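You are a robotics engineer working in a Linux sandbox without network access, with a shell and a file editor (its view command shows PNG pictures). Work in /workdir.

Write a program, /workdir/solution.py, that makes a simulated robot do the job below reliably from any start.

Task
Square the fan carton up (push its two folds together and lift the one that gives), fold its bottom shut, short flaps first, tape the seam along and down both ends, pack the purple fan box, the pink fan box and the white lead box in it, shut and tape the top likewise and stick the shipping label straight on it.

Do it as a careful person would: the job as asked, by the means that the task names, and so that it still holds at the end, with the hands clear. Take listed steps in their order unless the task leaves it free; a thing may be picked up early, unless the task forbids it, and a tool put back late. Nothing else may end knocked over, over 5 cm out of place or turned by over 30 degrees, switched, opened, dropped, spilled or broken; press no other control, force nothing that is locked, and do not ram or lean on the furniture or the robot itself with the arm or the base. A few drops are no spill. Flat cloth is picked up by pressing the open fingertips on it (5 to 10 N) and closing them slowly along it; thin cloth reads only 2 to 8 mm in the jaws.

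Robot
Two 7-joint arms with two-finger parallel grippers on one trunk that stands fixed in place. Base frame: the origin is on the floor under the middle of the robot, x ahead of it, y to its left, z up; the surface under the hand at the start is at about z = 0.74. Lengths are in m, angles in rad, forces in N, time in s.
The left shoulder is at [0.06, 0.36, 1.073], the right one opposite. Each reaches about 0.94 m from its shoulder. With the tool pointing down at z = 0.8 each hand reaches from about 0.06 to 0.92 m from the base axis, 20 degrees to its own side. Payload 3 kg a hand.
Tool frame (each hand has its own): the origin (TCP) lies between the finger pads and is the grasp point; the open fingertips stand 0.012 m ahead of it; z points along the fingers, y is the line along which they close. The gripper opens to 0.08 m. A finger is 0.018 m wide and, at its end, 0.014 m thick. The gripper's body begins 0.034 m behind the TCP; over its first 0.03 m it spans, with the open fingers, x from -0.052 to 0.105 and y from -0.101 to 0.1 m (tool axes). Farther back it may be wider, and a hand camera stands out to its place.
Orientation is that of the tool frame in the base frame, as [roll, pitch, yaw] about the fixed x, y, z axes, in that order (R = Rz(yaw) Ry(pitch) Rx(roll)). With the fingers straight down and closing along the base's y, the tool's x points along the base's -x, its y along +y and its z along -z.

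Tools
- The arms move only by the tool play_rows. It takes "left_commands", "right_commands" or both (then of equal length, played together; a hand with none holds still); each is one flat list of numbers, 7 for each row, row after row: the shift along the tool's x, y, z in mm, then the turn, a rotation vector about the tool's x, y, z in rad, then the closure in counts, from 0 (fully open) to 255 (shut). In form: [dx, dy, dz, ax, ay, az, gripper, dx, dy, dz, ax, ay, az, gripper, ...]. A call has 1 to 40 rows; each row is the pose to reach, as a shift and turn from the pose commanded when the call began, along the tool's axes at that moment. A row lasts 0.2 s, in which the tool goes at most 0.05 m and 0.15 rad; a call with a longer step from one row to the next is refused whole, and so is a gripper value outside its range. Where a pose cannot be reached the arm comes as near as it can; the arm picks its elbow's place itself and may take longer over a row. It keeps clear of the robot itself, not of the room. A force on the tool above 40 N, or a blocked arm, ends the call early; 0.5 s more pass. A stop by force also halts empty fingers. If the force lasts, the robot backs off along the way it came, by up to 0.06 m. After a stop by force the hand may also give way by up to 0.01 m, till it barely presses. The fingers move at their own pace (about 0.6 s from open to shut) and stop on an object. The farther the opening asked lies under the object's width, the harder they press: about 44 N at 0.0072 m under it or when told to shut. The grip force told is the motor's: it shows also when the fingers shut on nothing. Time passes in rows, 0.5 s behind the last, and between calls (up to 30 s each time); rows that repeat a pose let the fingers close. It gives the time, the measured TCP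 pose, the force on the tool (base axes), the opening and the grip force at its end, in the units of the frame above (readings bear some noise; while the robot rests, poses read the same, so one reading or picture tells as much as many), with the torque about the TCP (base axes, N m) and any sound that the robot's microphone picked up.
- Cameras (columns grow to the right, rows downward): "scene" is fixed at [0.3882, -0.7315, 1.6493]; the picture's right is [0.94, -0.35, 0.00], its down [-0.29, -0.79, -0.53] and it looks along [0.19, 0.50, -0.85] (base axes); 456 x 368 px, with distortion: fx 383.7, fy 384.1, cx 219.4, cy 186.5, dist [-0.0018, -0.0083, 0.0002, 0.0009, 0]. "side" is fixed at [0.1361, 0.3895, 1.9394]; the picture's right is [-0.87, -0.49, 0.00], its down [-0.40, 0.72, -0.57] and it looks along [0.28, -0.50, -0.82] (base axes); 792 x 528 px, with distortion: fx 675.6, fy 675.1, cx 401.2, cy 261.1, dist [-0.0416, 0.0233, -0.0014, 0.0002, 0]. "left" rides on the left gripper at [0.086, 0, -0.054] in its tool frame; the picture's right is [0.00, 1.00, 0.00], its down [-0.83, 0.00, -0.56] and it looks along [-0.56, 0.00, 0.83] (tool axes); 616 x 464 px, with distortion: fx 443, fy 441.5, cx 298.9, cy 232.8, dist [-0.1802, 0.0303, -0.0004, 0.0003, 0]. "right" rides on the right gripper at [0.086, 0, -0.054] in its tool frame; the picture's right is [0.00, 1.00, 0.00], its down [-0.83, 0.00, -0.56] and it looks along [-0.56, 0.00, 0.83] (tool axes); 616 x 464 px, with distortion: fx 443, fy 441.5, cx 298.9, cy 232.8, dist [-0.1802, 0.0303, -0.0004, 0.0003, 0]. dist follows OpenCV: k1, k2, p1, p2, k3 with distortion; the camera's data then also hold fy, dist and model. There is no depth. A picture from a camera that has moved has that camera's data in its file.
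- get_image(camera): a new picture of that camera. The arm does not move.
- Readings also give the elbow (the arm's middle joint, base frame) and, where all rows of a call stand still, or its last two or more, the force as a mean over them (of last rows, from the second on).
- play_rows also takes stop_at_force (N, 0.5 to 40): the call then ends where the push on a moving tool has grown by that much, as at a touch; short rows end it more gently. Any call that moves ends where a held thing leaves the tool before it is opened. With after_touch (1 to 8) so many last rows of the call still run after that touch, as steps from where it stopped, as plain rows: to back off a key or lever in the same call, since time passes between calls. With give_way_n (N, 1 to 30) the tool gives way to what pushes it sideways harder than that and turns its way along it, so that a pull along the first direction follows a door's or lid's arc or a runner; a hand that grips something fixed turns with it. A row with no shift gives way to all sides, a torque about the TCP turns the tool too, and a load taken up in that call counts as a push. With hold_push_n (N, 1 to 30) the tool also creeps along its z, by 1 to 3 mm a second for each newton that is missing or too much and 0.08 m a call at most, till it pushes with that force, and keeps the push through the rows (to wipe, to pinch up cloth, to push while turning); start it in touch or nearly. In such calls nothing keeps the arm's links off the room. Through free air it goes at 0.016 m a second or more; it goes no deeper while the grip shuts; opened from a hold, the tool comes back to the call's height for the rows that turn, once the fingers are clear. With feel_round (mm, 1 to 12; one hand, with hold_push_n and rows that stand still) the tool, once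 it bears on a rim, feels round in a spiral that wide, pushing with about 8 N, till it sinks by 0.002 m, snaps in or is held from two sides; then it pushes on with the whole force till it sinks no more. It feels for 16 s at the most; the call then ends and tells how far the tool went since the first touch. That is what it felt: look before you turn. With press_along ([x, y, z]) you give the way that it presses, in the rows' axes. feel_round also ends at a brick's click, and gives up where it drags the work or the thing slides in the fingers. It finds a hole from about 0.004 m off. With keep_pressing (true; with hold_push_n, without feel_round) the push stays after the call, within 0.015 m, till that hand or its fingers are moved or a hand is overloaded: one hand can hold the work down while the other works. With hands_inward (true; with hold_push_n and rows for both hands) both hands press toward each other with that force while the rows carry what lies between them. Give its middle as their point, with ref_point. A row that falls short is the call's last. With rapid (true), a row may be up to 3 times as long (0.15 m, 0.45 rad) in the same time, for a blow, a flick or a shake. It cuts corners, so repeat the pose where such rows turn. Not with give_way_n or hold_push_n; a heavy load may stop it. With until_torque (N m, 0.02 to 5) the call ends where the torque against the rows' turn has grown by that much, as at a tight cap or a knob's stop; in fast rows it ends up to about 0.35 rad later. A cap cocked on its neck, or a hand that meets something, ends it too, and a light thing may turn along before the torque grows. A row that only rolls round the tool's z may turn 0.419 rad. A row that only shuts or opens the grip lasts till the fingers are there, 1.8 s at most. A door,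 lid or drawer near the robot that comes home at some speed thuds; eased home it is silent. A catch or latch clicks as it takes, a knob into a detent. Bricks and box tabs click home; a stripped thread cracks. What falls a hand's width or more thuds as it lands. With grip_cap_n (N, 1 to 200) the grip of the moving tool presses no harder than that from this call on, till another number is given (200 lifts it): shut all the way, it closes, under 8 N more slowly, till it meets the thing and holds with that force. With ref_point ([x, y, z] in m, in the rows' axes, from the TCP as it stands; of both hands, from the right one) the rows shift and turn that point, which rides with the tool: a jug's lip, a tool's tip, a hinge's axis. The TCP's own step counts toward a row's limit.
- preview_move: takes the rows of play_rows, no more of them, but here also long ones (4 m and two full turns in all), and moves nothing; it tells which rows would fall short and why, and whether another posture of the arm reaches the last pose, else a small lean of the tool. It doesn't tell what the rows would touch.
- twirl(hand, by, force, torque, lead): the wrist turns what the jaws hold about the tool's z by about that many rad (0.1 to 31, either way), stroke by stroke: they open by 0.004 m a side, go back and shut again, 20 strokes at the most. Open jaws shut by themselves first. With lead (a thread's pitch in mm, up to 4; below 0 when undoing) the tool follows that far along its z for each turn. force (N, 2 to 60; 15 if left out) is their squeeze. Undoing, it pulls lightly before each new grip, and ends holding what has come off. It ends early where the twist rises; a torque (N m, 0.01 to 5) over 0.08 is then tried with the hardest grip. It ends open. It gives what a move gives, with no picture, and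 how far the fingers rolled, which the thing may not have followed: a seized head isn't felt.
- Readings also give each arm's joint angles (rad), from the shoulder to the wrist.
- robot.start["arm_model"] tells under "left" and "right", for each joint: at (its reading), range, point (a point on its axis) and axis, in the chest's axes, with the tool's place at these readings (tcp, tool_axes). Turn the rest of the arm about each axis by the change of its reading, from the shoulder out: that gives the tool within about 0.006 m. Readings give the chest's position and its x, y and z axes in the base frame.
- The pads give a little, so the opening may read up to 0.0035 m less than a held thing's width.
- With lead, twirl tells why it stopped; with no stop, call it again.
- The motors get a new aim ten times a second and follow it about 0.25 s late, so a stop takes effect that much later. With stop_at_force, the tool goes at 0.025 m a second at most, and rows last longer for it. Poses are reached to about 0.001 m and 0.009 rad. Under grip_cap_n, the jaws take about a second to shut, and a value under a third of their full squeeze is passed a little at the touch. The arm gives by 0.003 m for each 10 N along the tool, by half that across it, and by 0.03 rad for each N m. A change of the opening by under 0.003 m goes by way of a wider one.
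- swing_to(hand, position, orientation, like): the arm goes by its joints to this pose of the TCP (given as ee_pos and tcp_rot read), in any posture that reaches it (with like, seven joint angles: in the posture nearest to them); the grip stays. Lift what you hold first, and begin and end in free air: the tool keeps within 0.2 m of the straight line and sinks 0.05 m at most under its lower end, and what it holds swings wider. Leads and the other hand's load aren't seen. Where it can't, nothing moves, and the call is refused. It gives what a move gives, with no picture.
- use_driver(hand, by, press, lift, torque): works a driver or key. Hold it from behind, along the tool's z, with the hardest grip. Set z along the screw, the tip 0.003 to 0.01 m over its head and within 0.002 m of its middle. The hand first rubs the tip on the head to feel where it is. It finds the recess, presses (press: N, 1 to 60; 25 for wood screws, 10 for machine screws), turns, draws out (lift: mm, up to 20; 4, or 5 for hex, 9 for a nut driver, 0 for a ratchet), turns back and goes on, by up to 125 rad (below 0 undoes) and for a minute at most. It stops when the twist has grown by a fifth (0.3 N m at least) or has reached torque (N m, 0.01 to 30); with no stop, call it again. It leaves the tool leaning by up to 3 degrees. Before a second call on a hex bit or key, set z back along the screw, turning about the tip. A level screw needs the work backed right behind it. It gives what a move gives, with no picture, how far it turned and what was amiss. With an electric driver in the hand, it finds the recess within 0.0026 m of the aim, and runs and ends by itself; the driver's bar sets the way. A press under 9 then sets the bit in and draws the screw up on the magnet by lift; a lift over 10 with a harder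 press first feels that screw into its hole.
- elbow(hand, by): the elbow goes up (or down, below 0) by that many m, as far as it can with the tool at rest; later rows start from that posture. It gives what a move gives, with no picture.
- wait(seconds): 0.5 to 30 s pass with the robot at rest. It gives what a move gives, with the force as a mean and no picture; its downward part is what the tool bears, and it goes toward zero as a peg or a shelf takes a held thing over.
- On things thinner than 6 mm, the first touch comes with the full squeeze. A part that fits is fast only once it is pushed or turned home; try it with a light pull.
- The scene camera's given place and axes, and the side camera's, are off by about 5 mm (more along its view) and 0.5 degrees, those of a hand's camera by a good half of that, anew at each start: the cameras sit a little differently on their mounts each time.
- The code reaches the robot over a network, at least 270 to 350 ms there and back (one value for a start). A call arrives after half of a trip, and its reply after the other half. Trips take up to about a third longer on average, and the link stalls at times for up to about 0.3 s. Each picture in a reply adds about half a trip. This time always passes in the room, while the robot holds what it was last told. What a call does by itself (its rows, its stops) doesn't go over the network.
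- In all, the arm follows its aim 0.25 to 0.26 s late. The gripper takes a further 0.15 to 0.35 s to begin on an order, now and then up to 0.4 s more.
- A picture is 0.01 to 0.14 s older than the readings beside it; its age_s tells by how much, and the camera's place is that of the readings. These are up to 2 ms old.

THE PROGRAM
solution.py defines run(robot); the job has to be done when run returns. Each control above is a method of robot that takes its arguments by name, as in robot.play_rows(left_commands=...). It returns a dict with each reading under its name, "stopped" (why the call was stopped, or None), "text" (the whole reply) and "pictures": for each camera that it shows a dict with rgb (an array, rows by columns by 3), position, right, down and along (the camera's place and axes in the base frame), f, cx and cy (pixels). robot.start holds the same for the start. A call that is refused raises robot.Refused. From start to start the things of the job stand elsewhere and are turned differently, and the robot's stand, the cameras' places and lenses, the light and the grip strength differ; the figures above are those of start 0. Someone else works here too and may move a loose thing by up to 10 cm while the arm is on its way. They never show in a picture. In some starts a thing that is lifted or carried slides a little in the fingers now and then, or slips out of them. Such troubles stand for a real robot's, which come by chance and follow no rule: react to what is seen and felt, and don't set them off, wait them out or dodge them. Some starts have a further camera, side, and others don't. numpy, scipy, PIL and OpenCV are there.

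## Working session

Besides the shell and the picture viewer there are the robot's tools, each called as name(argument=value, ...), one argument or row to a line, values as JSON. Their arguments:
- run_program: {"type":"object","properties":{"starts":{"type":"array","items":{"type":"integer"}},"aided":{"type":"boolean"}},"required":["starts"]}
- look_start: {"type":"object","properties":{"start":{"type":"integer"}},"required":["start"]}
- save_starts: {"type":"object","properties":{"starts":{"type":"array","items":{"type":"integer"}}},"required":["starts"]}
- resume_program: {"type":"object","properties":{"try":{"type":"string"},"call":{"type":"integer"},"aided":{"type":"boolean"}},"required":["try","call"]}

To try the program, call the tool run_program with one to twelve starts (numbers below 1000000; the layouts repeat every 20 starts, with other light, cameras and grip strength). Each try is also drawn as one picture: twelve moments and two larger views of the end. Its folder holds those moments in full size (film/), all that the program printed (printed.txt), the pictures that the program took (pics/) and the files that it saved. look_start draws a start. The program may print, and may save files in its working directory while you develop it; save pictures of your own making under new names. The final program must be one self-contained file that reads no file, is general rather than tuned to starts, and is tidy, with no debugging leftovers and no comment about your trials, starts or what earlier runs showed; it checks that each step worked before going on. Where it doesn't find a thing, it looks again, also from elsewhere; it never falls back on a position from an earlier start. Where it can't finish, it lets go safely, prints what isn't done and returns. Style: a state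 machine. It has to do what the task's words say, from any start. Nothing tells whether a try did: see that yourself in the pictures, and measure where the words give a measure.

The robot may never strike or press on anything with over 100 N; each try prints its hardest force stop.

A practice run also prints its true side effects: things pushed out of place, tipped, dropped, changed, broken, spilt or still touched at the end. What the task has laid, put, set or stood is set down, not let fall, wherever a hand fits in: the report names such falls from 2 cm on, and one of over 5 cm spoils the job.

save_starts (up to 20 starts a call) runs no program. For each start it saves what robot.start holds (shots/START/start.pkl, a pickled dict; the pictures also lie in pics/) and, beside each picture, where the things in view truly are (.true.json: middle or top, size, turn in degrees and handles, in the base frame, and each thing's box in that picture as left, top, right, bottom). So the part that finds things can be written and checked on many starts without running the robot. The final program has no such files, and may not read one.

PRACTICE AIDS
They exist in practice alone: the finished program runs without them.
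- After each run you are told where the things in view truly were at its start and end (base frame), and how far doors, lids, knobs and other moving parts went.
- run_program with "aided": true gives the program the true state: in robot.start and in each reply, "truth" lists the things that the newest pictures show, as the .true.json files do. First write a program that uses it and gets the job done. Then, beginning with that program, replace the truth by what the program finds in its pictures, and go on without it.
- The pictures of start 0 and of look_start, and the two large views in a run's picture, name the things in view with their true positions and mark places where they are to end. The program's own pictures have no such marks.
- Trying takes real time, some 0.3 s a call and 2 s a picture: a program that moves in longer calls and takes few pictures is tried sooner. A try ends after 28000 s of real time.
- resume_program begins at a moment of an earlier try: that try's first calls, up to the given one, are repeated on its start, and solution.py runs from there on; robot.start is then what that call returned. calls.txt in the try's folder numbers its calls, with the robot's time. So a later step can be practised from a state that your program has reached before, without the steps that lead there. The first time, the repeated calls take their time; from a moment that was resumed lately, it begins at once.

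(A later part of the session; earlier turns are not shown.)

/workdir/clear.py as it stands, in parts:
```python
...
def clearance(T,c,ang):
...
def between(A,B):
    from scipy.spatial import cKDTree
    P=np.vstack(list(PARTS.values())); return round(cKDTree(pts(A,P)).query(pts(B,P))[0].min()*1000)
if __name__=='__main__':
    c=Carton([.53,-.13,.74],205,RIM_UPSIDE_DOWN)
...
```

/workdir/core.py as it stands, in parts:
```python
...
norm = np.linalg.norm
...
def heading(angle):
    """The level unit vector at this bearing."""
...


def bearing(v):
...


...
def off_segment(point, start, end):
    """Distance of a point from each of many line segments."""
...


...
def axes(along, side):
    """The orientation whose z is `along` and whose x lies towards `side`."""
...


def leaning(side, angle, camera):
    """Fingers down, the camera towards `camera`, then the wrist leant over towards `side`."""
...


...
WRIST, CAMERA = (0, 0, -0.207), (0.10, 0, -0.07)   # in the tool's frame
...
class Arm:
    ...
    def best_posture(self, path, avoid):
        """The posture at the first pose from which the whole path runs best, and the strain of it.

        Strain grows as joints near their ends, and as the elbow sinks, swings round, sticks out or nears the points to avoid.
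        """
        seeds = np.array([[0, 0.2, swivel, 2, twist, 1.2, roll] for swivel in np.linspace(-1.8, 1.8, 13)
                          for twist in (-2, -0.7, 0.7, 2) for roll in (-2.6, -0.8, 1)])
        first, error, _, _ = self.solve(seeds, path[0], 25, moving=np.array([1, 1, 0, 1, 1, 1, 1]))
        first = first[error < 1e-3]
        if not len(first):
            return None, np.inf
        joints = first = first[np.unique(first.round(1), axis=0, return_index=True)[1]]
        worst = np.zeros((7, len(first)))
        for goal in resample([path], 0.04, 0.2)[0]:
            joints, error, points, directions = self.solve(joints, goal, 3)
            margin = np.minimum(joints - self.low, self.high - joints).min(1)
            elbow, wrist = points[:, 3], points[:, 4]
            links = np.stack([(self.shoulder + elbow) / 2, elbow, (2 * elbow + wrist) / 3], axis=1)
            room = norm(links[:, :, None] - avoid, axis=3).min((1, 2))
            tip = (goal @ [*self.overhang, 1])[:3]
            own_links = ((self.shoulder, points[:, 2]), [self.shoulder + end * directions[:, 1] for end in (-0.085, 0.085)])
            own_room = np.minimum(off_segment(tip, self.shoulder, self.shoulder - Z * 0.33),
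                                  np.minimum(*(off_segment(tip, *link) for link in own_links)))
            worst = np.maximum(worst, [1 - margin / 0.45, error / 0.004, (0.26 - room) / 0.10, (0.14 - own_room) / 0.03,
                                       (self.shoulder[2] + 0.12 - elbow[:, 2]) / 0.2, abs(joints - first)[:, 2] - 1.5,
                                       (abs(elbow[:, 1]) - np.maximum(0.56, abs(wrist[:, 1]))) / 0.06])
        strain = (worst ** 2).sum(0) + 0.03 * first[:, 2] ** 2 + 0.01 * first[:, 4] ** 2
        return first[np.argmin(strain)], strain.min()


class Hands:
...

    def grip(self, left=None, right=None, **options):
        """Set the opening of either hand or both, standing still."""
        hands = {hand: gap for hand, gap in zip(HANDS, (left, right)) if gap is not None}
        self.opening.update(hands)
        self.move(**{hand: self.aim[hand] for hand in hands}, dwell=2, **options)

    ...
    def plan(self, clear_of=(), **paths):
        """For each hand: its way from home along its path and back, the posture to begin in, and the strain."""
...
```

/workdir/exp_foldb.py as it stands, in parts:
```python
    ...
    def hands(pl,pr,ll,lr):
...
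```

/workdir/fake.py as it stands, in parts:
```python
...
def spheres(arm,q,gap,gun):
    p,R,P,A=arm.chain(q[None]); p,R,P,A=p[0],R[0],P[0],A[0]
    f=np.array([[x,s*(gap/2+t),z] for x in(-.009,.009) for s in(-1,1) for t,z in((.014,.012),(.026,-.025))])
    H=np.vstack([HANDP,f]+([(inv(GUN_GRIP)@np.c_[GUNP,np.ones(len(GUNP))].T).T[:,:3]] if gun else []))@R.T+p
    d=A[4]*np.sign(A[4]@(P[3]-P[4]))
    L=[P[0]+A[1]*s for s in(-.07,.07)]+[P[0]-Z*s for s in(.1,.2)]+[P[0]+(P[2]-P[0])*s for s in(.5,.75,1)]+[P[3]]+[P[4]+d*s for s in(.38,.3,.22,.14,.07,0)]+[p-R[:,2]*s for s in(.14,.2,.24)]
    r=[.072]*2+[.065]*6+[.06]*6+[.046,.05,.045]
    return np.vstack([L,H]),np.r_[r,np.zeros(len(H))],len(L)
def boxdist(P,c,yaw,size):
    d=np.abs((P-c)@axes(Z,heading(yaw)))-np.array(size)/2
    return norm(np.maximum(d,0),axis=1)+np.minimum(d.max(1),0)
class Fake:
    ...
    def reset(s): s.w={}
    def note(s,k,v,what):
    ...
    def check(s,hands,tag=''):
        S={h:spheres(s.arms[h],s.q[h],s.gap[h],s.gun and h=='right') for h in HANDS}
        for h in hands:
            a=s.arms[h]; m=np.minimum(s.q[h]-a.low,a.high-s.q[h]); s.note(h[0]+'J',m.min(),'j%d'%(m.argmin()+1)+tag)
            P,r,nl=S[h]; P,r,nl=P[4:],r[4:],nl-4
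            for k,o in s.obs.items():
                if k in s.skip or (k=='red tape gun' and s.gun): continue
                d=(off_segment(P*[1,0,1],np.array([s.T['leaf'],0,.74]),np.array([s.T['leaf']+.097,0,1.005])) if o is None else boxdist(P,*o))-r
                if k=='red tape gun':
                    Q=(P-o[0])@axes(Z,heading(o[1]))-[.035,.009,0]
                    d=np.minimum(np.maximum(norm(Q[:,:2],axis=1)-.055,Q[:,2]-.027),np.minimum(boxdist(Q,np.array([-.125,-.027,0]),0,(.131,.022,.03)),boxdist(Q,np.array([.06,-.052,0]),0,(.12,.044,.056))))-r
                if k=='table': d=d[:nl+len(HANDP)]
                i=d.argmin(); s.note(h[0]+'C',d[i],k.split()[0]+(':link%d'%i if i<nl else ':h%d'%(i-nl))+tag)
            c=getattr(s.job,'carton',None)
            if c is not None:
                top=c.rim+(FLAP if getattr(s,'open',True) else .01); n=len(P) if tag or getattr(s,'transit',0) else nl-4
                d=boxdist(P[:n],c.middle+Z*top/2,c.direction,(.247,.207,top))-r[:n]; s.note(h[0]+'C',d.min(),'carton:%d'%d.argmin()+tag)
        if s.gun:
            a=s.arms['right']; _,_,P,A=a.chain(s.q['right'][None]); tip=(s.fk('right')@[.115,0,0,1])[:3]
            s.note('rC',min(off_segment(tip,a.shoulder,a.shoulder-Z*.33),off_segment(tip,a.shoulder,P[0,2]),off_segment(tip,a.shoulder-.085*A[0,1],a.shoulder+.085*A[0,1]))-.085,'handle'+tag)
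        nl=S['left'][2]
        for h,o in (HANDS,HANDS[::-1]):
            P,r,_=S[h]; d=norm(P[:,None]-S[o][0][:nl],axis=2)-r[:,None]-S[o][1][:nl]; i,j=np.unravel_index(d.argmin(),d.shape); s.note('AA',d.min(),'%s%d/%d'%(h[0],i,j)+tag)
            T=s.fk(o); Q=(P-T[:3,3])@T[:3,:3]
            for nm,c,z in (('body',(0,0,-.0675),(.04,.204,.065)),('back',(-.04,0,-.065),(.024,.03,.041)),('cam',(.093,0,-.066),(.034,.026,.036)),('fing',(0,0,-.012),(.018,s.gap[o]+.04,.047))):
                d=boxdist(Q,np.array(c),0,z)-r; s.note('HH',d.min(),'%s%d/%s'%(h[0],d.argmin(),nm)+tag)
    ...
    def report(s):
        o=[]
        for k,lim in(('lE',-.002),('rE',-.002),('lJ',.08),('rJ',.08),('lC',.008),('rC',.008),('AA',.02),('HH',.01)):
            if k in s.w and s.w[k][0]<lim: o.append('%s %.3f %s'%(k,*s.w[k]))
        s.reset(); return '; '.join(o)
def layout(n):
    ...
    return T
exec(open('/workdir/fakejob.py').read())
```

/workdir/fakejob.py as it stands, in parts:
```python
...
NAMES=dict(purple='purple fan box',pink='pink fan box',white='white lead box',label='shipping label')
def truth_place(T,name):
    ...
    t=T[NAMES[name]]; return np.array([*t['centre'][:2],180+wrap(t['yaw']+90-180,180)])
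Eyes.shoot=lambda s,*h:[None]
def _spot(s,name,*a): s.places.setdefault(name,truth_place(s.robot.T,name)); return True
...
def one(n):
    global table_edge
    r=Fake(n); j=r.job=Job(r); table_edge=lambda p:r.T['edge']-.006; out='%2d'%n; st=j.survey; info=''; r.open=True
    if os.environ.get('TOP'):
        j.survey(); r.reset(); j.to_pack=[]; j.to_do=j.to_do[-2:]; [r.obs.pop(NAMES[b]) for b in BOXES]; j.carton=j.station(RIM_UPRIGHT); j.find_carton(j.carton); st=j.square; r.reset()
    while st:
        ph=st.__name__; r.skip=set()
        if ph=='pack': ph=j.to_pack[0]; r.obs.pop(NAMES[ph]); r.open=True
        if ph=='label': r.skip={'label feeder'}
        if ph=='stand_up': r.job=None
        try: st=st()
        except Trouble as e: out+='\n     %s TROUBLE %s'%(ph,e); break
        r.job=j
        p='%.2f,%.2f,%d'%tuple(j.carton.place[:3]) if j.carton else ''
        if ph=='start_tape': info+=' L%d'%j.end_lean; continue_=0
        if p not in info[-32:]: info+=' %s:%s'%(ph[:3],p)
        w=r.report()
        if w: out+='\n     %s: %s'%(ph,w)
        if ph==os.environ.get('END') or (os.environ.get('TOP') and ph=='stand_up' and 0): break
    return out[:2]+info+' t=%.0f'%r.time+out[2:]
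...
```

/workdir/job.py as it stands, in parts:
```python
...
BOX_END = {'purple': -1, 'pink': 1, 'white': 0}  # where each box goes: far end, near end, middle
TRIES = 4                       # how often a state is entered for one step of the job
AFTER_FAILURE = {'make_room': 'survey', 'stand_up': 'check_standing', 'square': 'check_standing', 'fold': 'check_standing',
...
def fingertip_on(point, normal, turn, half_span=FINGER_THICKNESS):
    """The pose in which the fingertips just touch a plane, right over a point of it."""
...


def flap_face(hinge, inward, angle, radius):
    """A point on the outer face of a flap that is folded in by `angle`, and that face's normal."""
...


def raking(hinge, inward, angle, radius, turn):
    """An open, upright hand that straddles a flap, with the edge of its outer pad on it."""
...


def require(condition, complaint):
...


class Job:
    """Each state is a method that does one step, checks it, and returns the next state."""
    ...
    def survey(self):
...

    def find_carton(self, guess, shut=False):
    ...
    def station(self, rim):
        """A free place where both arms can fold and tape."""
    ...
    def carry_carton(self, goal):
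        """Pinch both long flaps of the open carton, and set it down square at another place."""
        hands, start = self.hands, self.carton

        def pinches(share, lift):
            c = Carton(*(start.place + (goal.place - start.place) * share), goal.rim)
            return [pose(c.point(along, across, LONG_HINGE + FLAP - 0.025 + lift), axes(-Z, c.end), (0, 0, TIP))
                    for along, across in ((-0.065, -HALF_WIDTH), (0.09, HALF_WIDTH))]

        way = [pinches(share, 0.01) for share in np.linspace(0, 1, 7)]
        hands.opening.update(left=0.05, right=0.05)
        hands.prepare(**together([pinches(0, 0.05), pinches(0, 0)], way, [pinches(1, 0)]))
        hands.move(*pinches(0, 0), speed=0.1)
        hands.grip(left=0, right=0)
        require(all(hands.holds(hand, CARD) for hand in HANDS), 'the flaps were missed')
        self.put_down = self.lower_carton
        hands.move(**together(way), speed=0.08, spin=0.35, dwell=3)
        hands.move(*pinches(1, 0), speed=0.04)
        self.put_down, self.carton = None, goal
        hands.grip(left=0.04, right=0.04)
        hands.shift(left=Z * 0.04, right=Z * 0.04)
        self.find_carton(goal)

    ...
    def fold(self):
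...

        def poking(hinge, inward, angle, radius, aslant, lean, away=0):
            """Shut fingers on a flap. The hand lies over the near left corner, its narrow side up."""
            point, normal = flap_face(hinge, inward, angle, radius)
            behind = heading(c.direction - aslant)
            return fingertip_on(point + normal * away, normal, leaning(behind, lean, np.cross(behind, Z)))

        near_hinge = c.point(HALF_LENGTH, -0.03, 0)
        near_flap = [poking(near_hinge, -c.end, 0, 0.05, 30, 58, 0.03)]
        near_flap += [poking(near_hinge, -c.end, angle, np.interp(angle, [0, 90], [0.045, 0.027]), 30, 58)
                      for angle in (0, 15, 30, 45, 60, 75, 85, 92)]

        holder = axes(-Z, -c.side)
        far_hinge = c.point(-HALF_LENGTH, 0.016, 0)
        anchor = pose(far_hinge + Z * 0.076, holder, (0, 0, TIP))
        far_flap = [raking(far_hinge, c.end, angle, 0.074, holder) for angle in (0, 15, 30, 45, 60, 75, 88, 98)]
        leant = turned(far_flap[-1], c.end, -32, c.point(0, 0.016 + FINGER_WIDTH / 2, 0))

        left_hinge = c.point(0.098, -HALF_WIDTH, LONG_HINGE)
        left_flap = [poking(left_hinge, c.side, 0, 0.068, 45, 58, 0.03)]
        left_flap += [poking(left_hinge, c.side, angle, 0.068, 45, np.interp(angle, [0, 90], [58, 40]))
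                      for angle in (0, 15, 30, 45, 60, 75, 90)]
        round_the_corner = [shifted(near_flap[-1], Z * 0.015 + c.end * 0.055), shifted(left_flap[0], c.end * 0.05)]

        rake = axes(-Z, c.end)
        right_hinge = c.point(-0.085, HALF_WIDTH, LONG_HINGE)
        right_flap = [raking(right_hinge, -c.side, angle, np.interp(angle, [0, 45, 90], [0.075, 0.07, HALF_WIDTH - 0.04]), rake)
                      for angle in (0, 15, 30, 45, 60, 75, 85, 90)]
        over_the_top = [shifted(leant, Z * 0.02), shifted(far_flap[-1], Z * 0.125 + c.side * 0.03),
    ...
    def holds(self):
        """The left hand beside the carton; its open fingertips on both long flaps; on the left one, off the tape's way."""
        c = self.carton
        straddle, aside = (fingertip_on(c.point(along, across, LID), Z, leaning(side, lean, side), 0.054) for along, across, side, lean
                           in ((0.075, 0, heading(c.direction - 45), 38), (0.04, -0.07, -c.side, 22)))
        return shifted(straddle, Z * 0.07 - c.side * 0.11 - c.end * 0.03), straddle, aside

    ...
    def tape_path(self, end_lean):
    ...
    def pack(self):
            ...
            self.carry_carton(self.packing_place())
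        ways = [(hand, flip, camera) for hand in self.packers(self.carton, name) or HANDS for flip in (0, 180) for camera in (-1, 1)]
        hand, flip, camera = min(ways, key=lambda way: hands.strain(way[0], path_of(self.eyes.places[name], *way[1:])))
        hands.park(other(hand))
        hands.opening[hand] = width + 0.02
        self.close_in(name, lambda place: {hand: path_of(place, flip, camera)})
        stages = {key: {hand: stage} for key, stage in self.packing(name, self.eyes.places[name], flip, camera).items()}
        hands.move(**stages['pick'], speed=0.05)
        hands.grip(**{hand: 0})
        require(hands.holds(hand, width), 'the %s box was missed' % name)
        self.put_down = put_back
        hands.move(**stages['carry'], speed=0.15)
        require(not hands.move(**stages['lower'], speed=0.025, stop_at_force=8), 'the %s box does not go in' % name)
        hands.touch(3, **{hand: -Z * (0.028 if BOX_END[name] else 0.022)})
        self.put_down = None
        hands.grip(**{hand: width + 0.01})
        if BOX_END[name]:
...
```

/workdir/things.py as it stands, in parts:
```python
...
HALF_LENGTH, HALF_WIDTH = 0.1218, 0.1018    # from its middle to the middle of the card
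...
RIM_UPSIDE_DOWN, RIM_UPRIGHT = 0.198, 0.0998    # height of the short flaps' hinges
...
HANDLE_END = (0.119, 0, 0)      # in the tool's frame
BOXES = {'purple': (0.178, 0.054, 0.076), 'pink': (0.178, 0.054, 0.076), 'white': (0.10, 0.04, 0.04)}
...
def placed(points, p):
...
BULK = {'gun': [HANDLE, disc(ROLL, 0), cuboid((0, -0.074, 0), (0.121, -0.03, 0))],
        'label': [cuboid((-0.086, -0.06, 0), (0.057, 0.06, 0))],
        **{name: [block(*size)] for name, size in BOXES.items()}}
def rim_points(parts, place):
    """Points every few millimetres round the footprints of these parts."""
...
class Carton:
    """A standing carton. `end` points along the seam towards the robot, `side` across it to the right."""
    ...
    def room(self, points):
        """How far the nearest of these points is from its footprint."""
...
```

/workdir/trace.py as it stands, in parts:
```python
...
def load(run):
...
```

```bash
cd /workdir && export OMP_NUM_THREADS=1 OPENBLAS_NUM_THREADS=1 && python3 - <<'E'
s=open('fake.py').read()
a=s.index("    L=[P[0]+A[1]*s"); b=s.index("    return np.vstack([L,H])")
s=s[:a]+"""    m=np.sign(-P[0][1]); y=A[5]*m
    S=[(P[0]+A[1]*s,.072) for s in(-.07,.07)]+[(P[0]-Z*s,.065) for s in(.1,.2)]+[(P[0]+(P[2]-P[0])*s,.06) for s in(.5,.75,1)]+[(P[3]+A[3]*s,.058) for s in(-.055,.055)]
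    S+=[(P[4]+d*s+y*o,r) for s,o,r in((.38,0,.06),(.3,0,.06),(.23,0,.06),(.19,.04,.045),(.14,.07,.035),(.07,.085,.035),(0,.08,.042))]+[(P[4],.053)]
    S+=[(p-R[:,2]*s,r) for s,r in((.14,.046),(.2,.05),(.245,.045))]+[(p+R@[.045,.045,-.128],.03)]
    L=[x for x,_ in S]; r=[x for _,x in S]
"""+s[b:]
s=s.replace("s.note('AA',d.min(),'%s%d/%d'%(h[0],i,j)+tag)","s.note('AA',d.min(),'%s:%s/%s'%(h[0],NM[min(i,21)],NM[j])+tag)")
s=s.replace("def boxdist","NM='sh sh col col up up up el el f38 f30 f23 f19 f14 f7 f0 wr l7 l7 l7 knob h'.split()\ndef boxdist")
s=s.replace("('AA',.02)","('AA',.025)")
open('fake.py','w').write(s)
s=open('job.py').read()
s=s.replace("""for along, across in ((-0.065, -HALF_WIDTH), (0.09, HALF_WIDTH))]""","""for along, across in ((nearer - 0.088, -HALF_WIDTH), (nearer + 0.088, HALF_WIDTH))]""")
s=s.replace("""        hands, start = self.hands, self.carton

        def pinches""","""        hands, start = self.hands, self.carton
        nearer = np.interp(goal.middle[0], [0.5, 0.64], [0, 0.02])

        def pinches""")
s=s.replace("""        hands.grip(**{hand: 0})
        require(hands.holds(hand, width)""","""        hands.grip(**{hand: 0}, squeeze=BOX_SQUEEZE)
        require(hands.holds(hand, width)""")
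s=s.replace("TRIES = 4 ","BOX_SQUEEZE = 20                # newtons; the boxes do not bear the full grip\nTRIES = 4 ")
open('job.py','w').write(s)
s=open('core.py').read()
s=s.replace("def grip(self, left=None, right=None, **options):","def grip(self, left=None, right=None, squeeze=200):").replace("for hand in hands}, dwell=2, **options)","for hand in hands}, dwell=2, grip_cap_n=squeeze)")
open('core.py','w').write(s)
E
cat > t_cl.py <<'E'
src=open('clear.py').read().split("if __name__")[0]; exec(src)
c=Carton(.58,-.14,197,90,RIM_UPRIGHT)
def poking(hinge, inward, angle, radius, aslant, lean, away=0):
    point, normal = flap_face(hinge, inward, angle, radius)
    behind = heading(c.direction - aslant)
    return fingertip_on(point + normal * away, normal, leaning(behind, lean, np.cross(behind, Z)))
holder = axes(-Z, -c.side); far_hinge = c.point(-HALF_LENGTH, 0.016, 0)
RR=[raking(far_hinge, c.end, a, 0.074, holder) for a in (60,75,88,98)]
for AS in(30,37,45,52,60):
  for L in(52,58,64):
    T=[poking(c.point(HALF_LENGTH,-.03,0),-c.end,a,np.interp(a,[0,90],[.045,.027]),AS,L) for a in(0,30,60,75,92)]
    print(AS,L,' '.join('%d %s/%s'%clearance(t,c,dict(near=a)) for t,a in zip(T,(0,30,60,75,92))),'| R',min(between(T[-1],r) for r in RR))
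for x,y in((.38,-.23),(.42,-.19),(.43,-.22),(.47,-.16),(.46,-.25),(.50,-.31),(.52,-.27),(.52,-.14)):
  for rim in RIM_UPRIGHT,RIM_UPSIDE_DOWN:
    c=Carton(x,y,290-140*x+88*y,90,rim)
    print(x,y,rim,[[round(norm(placed(WRIST,poking(c.point(HALF_LENGTH,-.03,0),-c.end,0,.05,AS,L,.03))-(.06,-.36,1.073)),3) for AS in(30,37,45,52,60)] for L in(58,64)])
E
python3 t_cl.py | sed 's/np.float64//g'
```

```text
30 52 14 body/near 12 cam/left 12 cam/left 12 cam/left 12 cam/left | R 2
30 58 17 body/near 14 cam/left 14 cam/left 14 cam/left 12 body/walls | R 2
30 64 20 body/near 16 cam/left 16 cam/left 14 body/walls 9 body/walls | R 13
37 52 11 cam/left 11 cam/left 11 cam/left 11 cam/left 10 body/walls | R 1
37 58 14 cam/left 14 cam/left 14 cam/left 12 body/walls 7 body/walls | R 4
37 64 17 body/near 16 cam/left 14 body/walls 9 body/walls 4 body/walls | R 16
45 52 8 cam/left 8 cam/left 8 cam/left 8 body/walls 3 body/walls | R 1
45 58 11 body/near 11 cam/left 10 body/walls 5 body/walls 0 body/walls | R 7
45 64 14 body/near 14 cam/left 7 body/walls 2 body/walls -2 body/walls | R 18
52 52 4 cam/left 4 cam/left 4 cam/left 1 body/walls -3 body/walls | R 1
52 58 8 body/near 8 cam/left 4 body/walls -1 body/walls -5 body/walls | R 8
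52 64 10 body/near 11 cam/left 1 body/walls -3 body/walls -7 body/walls | R 20
60 52 -2 cam/left -2 cam/left -2 body/left -2 body/left -4 body/walls | R 2
60 58 3 cam/left 3 cam/left -2 body/left -5 body/walls -8 body/walls | R 10
60 64 6 body/near 6 cam/left -4 body/walls -7 body/walls -11 body/walls | R 22
0.38 -0.23 0.0998 [[(0.077), (0.09), (0.108), (0.125), (0.146)], [(0.097), (0.108), (0.124), (0.141), (0.161)]]
0.38 -0.23 0.198 [[(0.049), (0.067), (0.09), (0.11), (0.133)], [(0.044), (0.065), (0.089), (0.111), (0.135)]]
0.42 -0.19 0.0998 [[(0.112), (0.13), (0.153), (0.173), (0.197)], [(0.124), (0.141), (0.164), (0.184), (0.208)]]
0.42 -0.19 0.198 [[(0.095), (0.116), (0.141), (0.163), (0.188)], [(0.088), (0.112), (0.139), (0.162), (0.189)]]
0.43 -0.22 0.0998 [[(0.109), (0.127), (0.149), (0.169), (0.193)], [(0.121), (0.138), (0.16), (0.18), (0.204)]]
0.43 -0.22 0.198 [[(0.091), (0.112), (0.137), (0.159), (0.184)], [(0.084), (0.107), (0.135), (0.158), (0.185)]]
0.47 -0.16 0.0998 [[(0.172), (0.191), (0.215), (0.236), (0.261)], [(0.177), (0.197), (0.222), (0.244), (0.27)]]
0.47 -0.16 0.198 [[(0.161), (0.182), (0.206), (0.229), (0.255)], [(0.155), (0.177), (0.204), (0.228), (0.255)]]
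0.46 -0.25 0.0998 [[(0.126), (0.144), (0.167), (0.188), (0.212)], [(0.135), (0.153), (0.176), (0.198), (0.222)]]
0.46 -0.25 0.198 [[(0.111), (0.131), (0.156), (0.178), (0.204)], [(0.104), (0.127), (0.154), (0.178), (0.205)]]
0.5 -0.31 0.0998 [[(0.153), (0.171), (0.195), (0.216), (0.241)], [(0.159), (0.179), (0.202), (0.224), (0.25)]]
0.5 -0.31 0.198 [[(0.141), (0.161), (0.186), (0.208), (0.234)], [(0.134), (0.156), (0.183), (0.207), (0.234)]]
0.52 -0.27 0.0998 [[(0.189), (0.209), (0.233), (0.255), (0.28)], [(0.194), (0.214), (0.239), (0.262), (0.287)]]
0.52 -0.27 0.198 [[(0.179), (0.2), (0.225), (0.247), (0.273)], [(0.173), (0.196), (0.223), (0.247), (0.274)]]
0.52 -0.14 0.0998 [[(0.235), (0.255), (0.279), (0.301), (0.327)], [(0.238), (0.259), (0.284), (0.307), (0.334)]]
0.52 -0.14 0.198 [[(0.227), (0.248), (0.273), (0.295), (0.321)], [(0.222), (0.244), (0.271), (0.295), (0.322)]]
```

```bash
cd /workdir && export OMP_NUM_THREADS=1 OPENBLAS_NUM_THREADS=1 && cat > stations.py <<'E'
src=open('fake.py').read().replace("exec(open('/workdir/fakejob.py').read())",""); exec(src)
exec(open('fakejob.py').read().split('Eyes.shoot')[0])
for n in sorted(range(20),key=lambda n:layout(n)['edge']):
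    T=layout(n); e=T['edge']; P={k:truth_place(T,k) for k in('gun','label','purple','pink','white')}
    o='%2d e%.2f leaf+%.3f '%(n,e,T['leaf']-e)+' '.join('%s(%.2f,%.2f)'%(k[:2],P[k][0]-e,P[k][1]) for k in P)
    for names,far,rim in ((list(P),.225,RIM_UPSIDE_DOWN),(['gun','label'],.175,RIM_UPRIGHT)):
        pts=np.vstack([rim_points(BULK[k],P[k]) for k in names]); best=None
        for x in np.arange(e+.14,e+far+.001,.005)[::-1]:
            for y in np.arange(-.45,.05,.005):
                b=bearing((.06-x,-.36-y))%360; c=Carton(x,y,b+4,90,rim); D=np.hypot(x-.06,y+.36)
                if c.room(pts)>.022 and (best is None or D>best[0]): best=(D,x,y,b)
        o+=' | D%.2f %.2f,%.2f %d'%best
    print(o)
E
python3 stations.py
```

```text
 1 e0.21 leaf+0.412 gu(0.22,-0.45) la(0.33,0.14) pu(0.13,0.21) pi(0.21,0.32) wh(0.10,0.11) | D0.46 0.42,-0.07 218 | D0.46 0.37,-0.02 227
14 e0.21 leaf+0.412 gu(0.23,-0.59) la(0.31,0.06) pu(0.13,0.09) pi(0.10,0.23) wh(0.14,0.01) | D0.42 0.43,-0.17 206 | D0.39 0.37,-0.11 218
19 e0.21 leaf+0.413 gu(0.22,-0.55) la(0.34,0.06) pu(0.14,0.08) pi(0.11,0.28) wh(0.16,0.01) | D0.42 0.43,-0.17 206 | D0.41 0.38,-0.10 218
 4 e0.26 leaf+0.432 gu(0.22,-0.54) la(0.31,0.11) pu(0.15,0.07) pi(0.10,0.29) wh(0.27,0.24) | D0.48 0.48,-0.13 208 | D0.46 0.42,-0.07 218
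 8 e0.26 leaf+0.451 gu(0.22,-0.52) la(0.37,0.09) pu(0.11,0.13) pi(0.21,0.26) wh(0.15,0.05) | D0.49 0.48,-0.11 210 | D0.50 0.43,-0.02 221
 5 e0.26 leaf+0.430 gu(0.23,-0.59) la(0.31,0.06) pu(0.12,0.09) pi(0.08,0.25) wh(0.14,0.01) | D0.46 0.49,-0.17 203 | D0.43 0.41,-0.10 217
 7 e0.26 leaf+0.430 gu(0.23,-0.49) la(0.31,0.16) pu(0.12,0.19) pi(0.08,0.30) wh(0.14,0.11) | D0.51 0.49,-0.08 213 | D0.50 0.44,-0.03 221
 3 e0.29 leaf+0.420 gu(0.26,-0.67) la(0.31,-0.01) pu(0.15,-0.04) pi(0.14,0.12) wh(0.24,-0.13) | D0.46 0.51,-0.45 168 | D0.42 0.46,-0.24 196
12 e0.31 leaf+0.420 gu(0.25,-0.67) la(0.36,0.01) pu(0.05,0.02) pi(0.12,0.23) wh(0.16,-0.02) | D0.49 0.53,-0.22 196 | D0.48 0.48,-0.12 209
15 e0.31 leaf+0.432 gu(0.24,-0.59) la(0.31,0.06) pu(0.13,0.09) pi(0.21,0.22) wh(0.19,-0.01) | D0.51 0.53,-0.17 201 | D0.47 0.46,-0.11 211
13 e0.31 leaf+0.430 gu(0.22,-0.67) la(0.34,-0.02) pu(0.10,0.04) pi(0.18,0.15) wh(0.20,-0.04) | D0.49 0.53,-0.24 193 | D0.46 0.48,-0.18 202
 9 e0.35 leaf+0.420 gu(0.29,-0.69) la(0.31,0.00) pu(0.15,0.04) pi(0.22,0.17) wh(0.09,-0.04) | D0.53 0.57,-0.22 195 | D0.48 0.52,-0.22 196
 0 e0.36 leaf+0.432 gu(0.23,-0.69) la(0.31,-0.04) pu(0.13,-0.01) pi(0.20,0.09) wh(0.14,-0.09) | D0.53 0.58,-0.25 191 | D0.48 0.53,-0.26 191
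 6 e0.36 leaf+0.398 gu(0.23,-0.52) la(0.32,0.14) pu(0.15,0.17) pi(0.21,0.27) wh(0.09,0.08) | D0.59 0.58,-0.09 207 | D0.57 0.52,-0.02 216
10 e0.36 leaf+0.420 gu(0.27,-0.58) la(0.33,0.10) pu(0.11,0.17) pi(0.15,0.27) wh(0.22,0.07) | D0.57 0.58,-0.14 202 | D0.56 0.53,-0.05 213
11 e0.37 leaf+0.420 gu(0.21,-0.56) la(0.32,0.12) pu(0.11,0.16) pi(0.19,0.29) wh(0.08,0.06) | D0.59 0.60,-0.11 204 | D0.58 0.53,-0.02 215
 2 e0.41 leaf+0.420 gu(0.21,-0.59) la(0.31,0.05) pu(0.12,0.09) pi(0.14,0.26) wh(0.19,0.00) | D0.60 0.63,-0.17 197 | D0.55 0.58,-0.17 199
16 e0.42 leaf+0.430 gu(0.20,-0.58) la(0.29,0.07) pu(0.09,0.15) pi(0.12,0.32) wh(0.07,0.04) | D0.62 0.65,-0.15 199 | D0.57 0.60,-0.15 200
18 e0.44 leaf+0.420 gu(0.20,-0.65) la(0.32,0.04) pu(0.09,0.09) pi(0.08,0.25) wh(0.19,0.01) | D0.63 0.67,-0.18 196 | D0.59 0.62,-0.17 198
17 e0.51 leaf+0.420 gu(0.29,-0.60) la(0.32,0.04) pu(0.14,0.08) pi(0.13,0.20) wh(0.16,0.02) | D0.70 0.73,-0.18 194 | D0.65 0.68,-0.18 196
```

```bash
cd /workdir && ls runs/047_start41/film | head -20; python3 mont.py v/a.jpg 2 640 $(ls runs/047_start41/film/* | sed -n '7p;9p') $(ls runs/047_start44/film/* | sed -n '5p;8p'); cat mont.py | head -20
```

```text
00_0s.png
01_20s.png
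02_39s.png
03_59s.png
04_77s.png
05_96s.png
06_111s.png
07_137s.png
08_164s.png
09_195s.png
10_233s.png
11_266s.png
#!/usr/bin/env python3
"""mont.py out cols width files..."""
import sys,cv2,numpy as np,os
out,cols,w=sys.argv[1],int(sys.argv[2]),int(sys.argv[3]); ims=[]
if os.path.exists('/workdir/v/'+out+'.jpg'): os.remove('/workdir/v/'+out+'.jpg')
for f in sys.argv[4:]:
    if not os.path.exists(f.split('@')[0].rstrip('~')): continue
    crop=None
    if '@' in f: f,c=f.split('@'); crop=list(map(int,c.split(',')))
    im=cv2.imread(f.rstrip('~'))
    if f.endswith('~'): im=im[::-1,::-1].copy()
    if crop: im=im[crop[1]:crop[3],crop[0]:crop[2]]
    im=cv2.resize(im,(w,int(im.shape[0]*w/im.shape[1])),interpolation=cv2.INTER_AREA if w<im.shape[1] else cv2.INTER_CUBIC)
    cv2.putText(im,os.path.basename(f)[:-4],(3,14),0,0.5,(0,255,255),1); ims.append(im)
h=max(i.shape[0] for i in ims); ims=[np.vstack([i,np.zeros((h-i.shape[0],w,3),np.uint8)]) for i in ims]
while len(ims)%cols: ims.append(np.zeros_like(ims[0]))
cv2.imwrite('/workdir/v/'+out+'.jpg',np.vstack([np.hstack(ims[i:i+cols]) for i in range(0,len(ims),cols)]),[1,92])
```

```bash
cd /workdir && export OMP_NUM_THREADS=1 OPENBLAS_NUM_THREADS=1
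cat > scan4.py <<'E'
import sys,pickle,itertools
exec(''.join(open(f).read() for f in ('core.py','things.py','sight.py','eyes.py','job.py')))
class R: start=pickle.load(open('shots/6/start.pkl','rb'))
def one(a):
    rim,(x,y)=a; D=np.hypot(x-.06,y+.36); b=bearing((.06-x,-.36-y))%360; o='%.2f,%.2f D%.2f b%d '%(x,y,D,b)
    for dl in (-8,0,8,16,24,32,40):
        j=Job(R); h=j.hands; c=j.carton=Carton(x,y,b+dl,90,rim); h.arms['right'].overhang=HANDLE_END; h.home['right']=(0.48,min(-.46,y-.3),1.38); h.aim['left']=j.holds()[1]
        o+='|'+' '.join('%3.1f'%min(9.9,h.plan(right=j.tape_path(l))['right'][2]) for l in(-48,-60))
    return o
from multiprocessing import Pool
with Pool(2) as p:
    for rim,S in ((RIM_UPRIGHT,[(.385,-.2),(.38,-.11),(.38,-.04),(.46,-.26),(.42,-.1),(.48,-.18),(.52,-.24)]),(RIM_UPSIDE_DOWN,[(.43,-.25),(.43,-.17),(.43,-.08),(.51,-.32),(.48,-.16),(.53,-.24)])):
        for o in p.imap(one,[(rim,s) for s in S]): print(o,flush=True)
E
time python3 scan4.py
```

```text
0.39,-0.20 D0.36 b206 |9.9 9.9|9.9 9.9|8.5 9.4|2.3 2.4|1.1 1.1|1.8 1.8|2.0 2.0
0.38,-0.11 D0.41 b217 |7.1 9.9|6.4 9.9|3.5 7.2|1.0 1.5|1.3 1.3|2.1 2.1|2.4 2.4
0.38,-0.04 D0.45 b225 |2.7 4.1|1.2 5.1|0.5 2.5|0.8 0.8|1.5 1.5|1.9 1.9|2.1 2.1
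0.46,-0.26 D0.41 b194 |6.4 9.9|5.2 9.9|3.0 6.5|0.6 1.1|0.9 0.9|1.6 1.6|2.1 2.1
0.42,-0.10 D0.44 b215 |2.7 5.0|1.7 6.5|0.8 3.3|0.5 0.6|1.2 1.2|1.8 1.8|2.3 2.3
0.48,-0.18 D0.46 b203 |1.1 2.9|0.8 4.5|0.3 2.1|0.3 0.3|0.8 0.8|1.5 1.5|1.7 1.7
0.52,-0.24 D0.48 b194 |0.7 1.6|0.3 2.3|0.2 0.9|0.2 0.2|0.7 0.7|1.4 1.4|2.1 2.1
0.43,-0.25 D0.39 b196 |9.9 9.9|7.8 9.9|5.1 9.1|1.7 2.4|1.8 1.8|2.8 2.8|3.2 3.2
0.43,-0.17 D0.42 b207 |7.8 9.9|4.0 9.9|2.5 6.6|1.1 1.6|1.7 1.7|2.6 2.6|3.0 3.0
0.43,-0.08 D0.46 b217 |1.2 8.4|0.6 4.1|0.4 1.9|0.8 0.8|1.5 1.5|2.2 2.2|2.9 2.9
0.51,-0.32 D0.45 b185 |3.1 9.9|1.1 5.8|0.6 3.0|0.6 0.7|0.9 1.0|1.4 1.4|1.9 1.9
0.48,-0.16 D0.47 b205 |1.0 9.3|0.6 3.9|0.4 1.9|0.5 0.6|1.2 1.2|1.9 1.9|3.0 3.0
0.53,-0.24 D0.49 b194 |0.8 4.9|0.3 1.9|0.2 0.7|0.4 0.4|0.9 0.9|2.0 2.0|3.6 3.6
real	0m24.480s
user	0m43.957s
sys	0m0.362s
```

```bash
cd /workdir && export OMP_NUM_THREADS=1 OPENBLAS_NUM_THREADS=1 && python3 - <<'E'
s=open('core.py').read()
old=s[s.index("            tip = (goal @ [*self.overhang, 1])[:3]"):s.index("        strain = (worst ** 2)")]
new='''            housing = [self.shoulder + end * directions[:, 1] for end in (-0.085, 0.085)]
            shoulder_room = off_segment(avoid[:, None], *housing).min(0)
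            tip = (goal @ [*self.overhang, 1])[:3]
            own_room = np.minimum(off_segment(tip, self.shoulder, self.shoulder - Z * 0.33),
                                  np.minimum(off_segment(tip, self.shoulder, points[:, 2]), off_segment(tip, *housing)))
            worst = np.maximum(worst, [1 - margin / 0.45, error / 0.004, (0.26 - room) / 0.10, (0.14 - own_room) / 0.03,
                                       (0.17 - shoulder_room) / 0.02, (self.shoulder[2] + 0.12 - elbow[:, 2]) / 0.2,
                                       abs(joints - first)[:, 2] - 1.5, (abs(elbow[:, 1]) - np.maximum(0.56, abs(wrist[:, 1]))) / 0.06])
'''
s=s.replace(old,new).replace("worst = np.zeros((7, len(first)))","worst = np.zeros((8, len(first)))")
open('core.py','w').write(s)
s=open('job.py').read()
s=s.replace("""        near_flap = [poking(near_hinge, -c.end, 0, 0.05, 30, 58, 0.03)]
        near_flap += [poking(near_hinge, -c.end, angle, np.interp(angle, [0, 90], [0.045, 0.027]), 30, 58)
""","""        near_flap = [poking(near_hinge, -c.end, 0, 0.05, AS[0], LE[0], 0.015)]
        near_flap += [poking(near_hinge, -c.end, angle, *(np.interp(angle, [0, 90], ends) for ends in ((0.045, 0.027), AS, LE)))
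""")
s=s.replace("0.068, 45, 58, 0.03)","0.068, LA, 58, 0.03)").replace("0.068, 45, np.interp","0.068, LA, np.interp")
s=s.replace("heading(c.direction - 45), 38)","heading(c.direction - HA), HL)")
s=s.replace("TRIES = 4 ","AS, LE, LA, HA, HL = (50, 37), (64, 64), 65, 50, 28\nTRIES = 4 ")
open('job.py','w').write(s)
E
cat > scan5.py <<'E'
"""fold (and tape) at given stations"""
import sys
__name__='x'; exec(open('fake.py').read())
def trial(a):
    n,rim,x,y,dl,par,last=a; globals().update(par); global table_edge
    r=Fake(n); j=r.job=Job(r); table_edge=lambda p:r.T['edge']-.006; j.survey(); r.open=True
    if rim==RIM_UPRIGHT: j.to_pack=[]; [r.obs.pop(NAMES[b]) for b in BOXES]
    j.station(rim); j.carton=Carton(x,y,bearing((.06-x,-.36-y))%360+dl,90,rim); j.find_carton(j.carton); r.reset(); st=j.fold; o='%d %s %.2f,%.2f d%d %s'%(n,'top' if rim<.15 else 'bot',x,y,dl,par if par else '')
    while 1:
        ph=st.__name__
        try: st=st()
        except Trouble as e: return o+' TROUBLE %s'%e
        w=r.report()
        if w: o+='\n    %s: %s'%(ph,w)
        if ph==last: return o+(' L%d'%j.end_lean if j.end_lean else '')
T,B=RIM_UPRIGHT,RIM_UPSIDE_DOWN
def scan(jobs):
    from multiprocessing import Pool
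    sys.modules['x']=sys.modules['__main__']
    with Pool(2,maxtasksperchild=1) as p:
        for o in p.imap(trial,jobs): print(o,flush=True)
scan(eval(sys.argv[1]))
E
time python3 scan5.py "[(*s,d,{},'fold') for s in((14,T,.38,-.11),(14,B,.435,-.17),(3,T,.46,-.24),(5,T,.42,-.1),(3,B,.51,-.32),(13,T,.48,-.18)) for d in(6,14)]"
```

```text
14 top 0.38,-0.11 d6 
    fold: AA -0.101 l:f23/f23@fol336; HH -0.045 r15/body@fol344
14 top 0.38,-0.11 d14 
    fold: AA -0.035 l:h/f0@fol344; HH -0.040 r15/body@fol344
14 bot 0.43,-0.17 d6 
    fold: AA -0.007 l:wr/f7@fol345; HH 0.004 r15/back@fol344
14 bot 0.43,-0.17 d14 
    fold: AA -0.015 l:l7/sh@fol337; HH -0.012 r15/body@fol344
3 top 0.46,-0.24 d6 
    fold: AA 0.009 l:h/f0@fol344; HH 0.007 r15/back@fol344
3 top 0.46,-0.24 d14 
    fold: AA -0.011 l:l7/col@fol337; HH -0.001 r15/back@fol344
5 top 0.42,-0.10 d6 
    fold: AA -0.020 l:h/f0@fol344; HH -0.035 r15/body@fol344
5 top 0.42,-0.10 d14 
    fold: AA -0.033 l:h/f0@fol344; HH -0.050 r15/body@fol344
3 bot 0.51,-0.32 d6 
    fold: lJ 0.001 j6@fol337; AA -0.020 l:wr/sh@fol337; HH 0.007 l45/body@fol339
3 bot 0.51,-0.32 d14 
    fold: AA 0.001 l:l7/f19@fol345; HH 0.007 l45/body@fol339
13 top 0.48,-0.18 d6 
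    fold: AA 0.000 l:h/f0@fol344; HH 0.000 r15/back@fol344
13 top 0.48,-0.18 d14 
    fold: AA -0.008 l:h/f0@fol344; HH -0.008 r15/body@fol344
real	0m28.932s
user	0m54.107s
sys	0m0.441s
```

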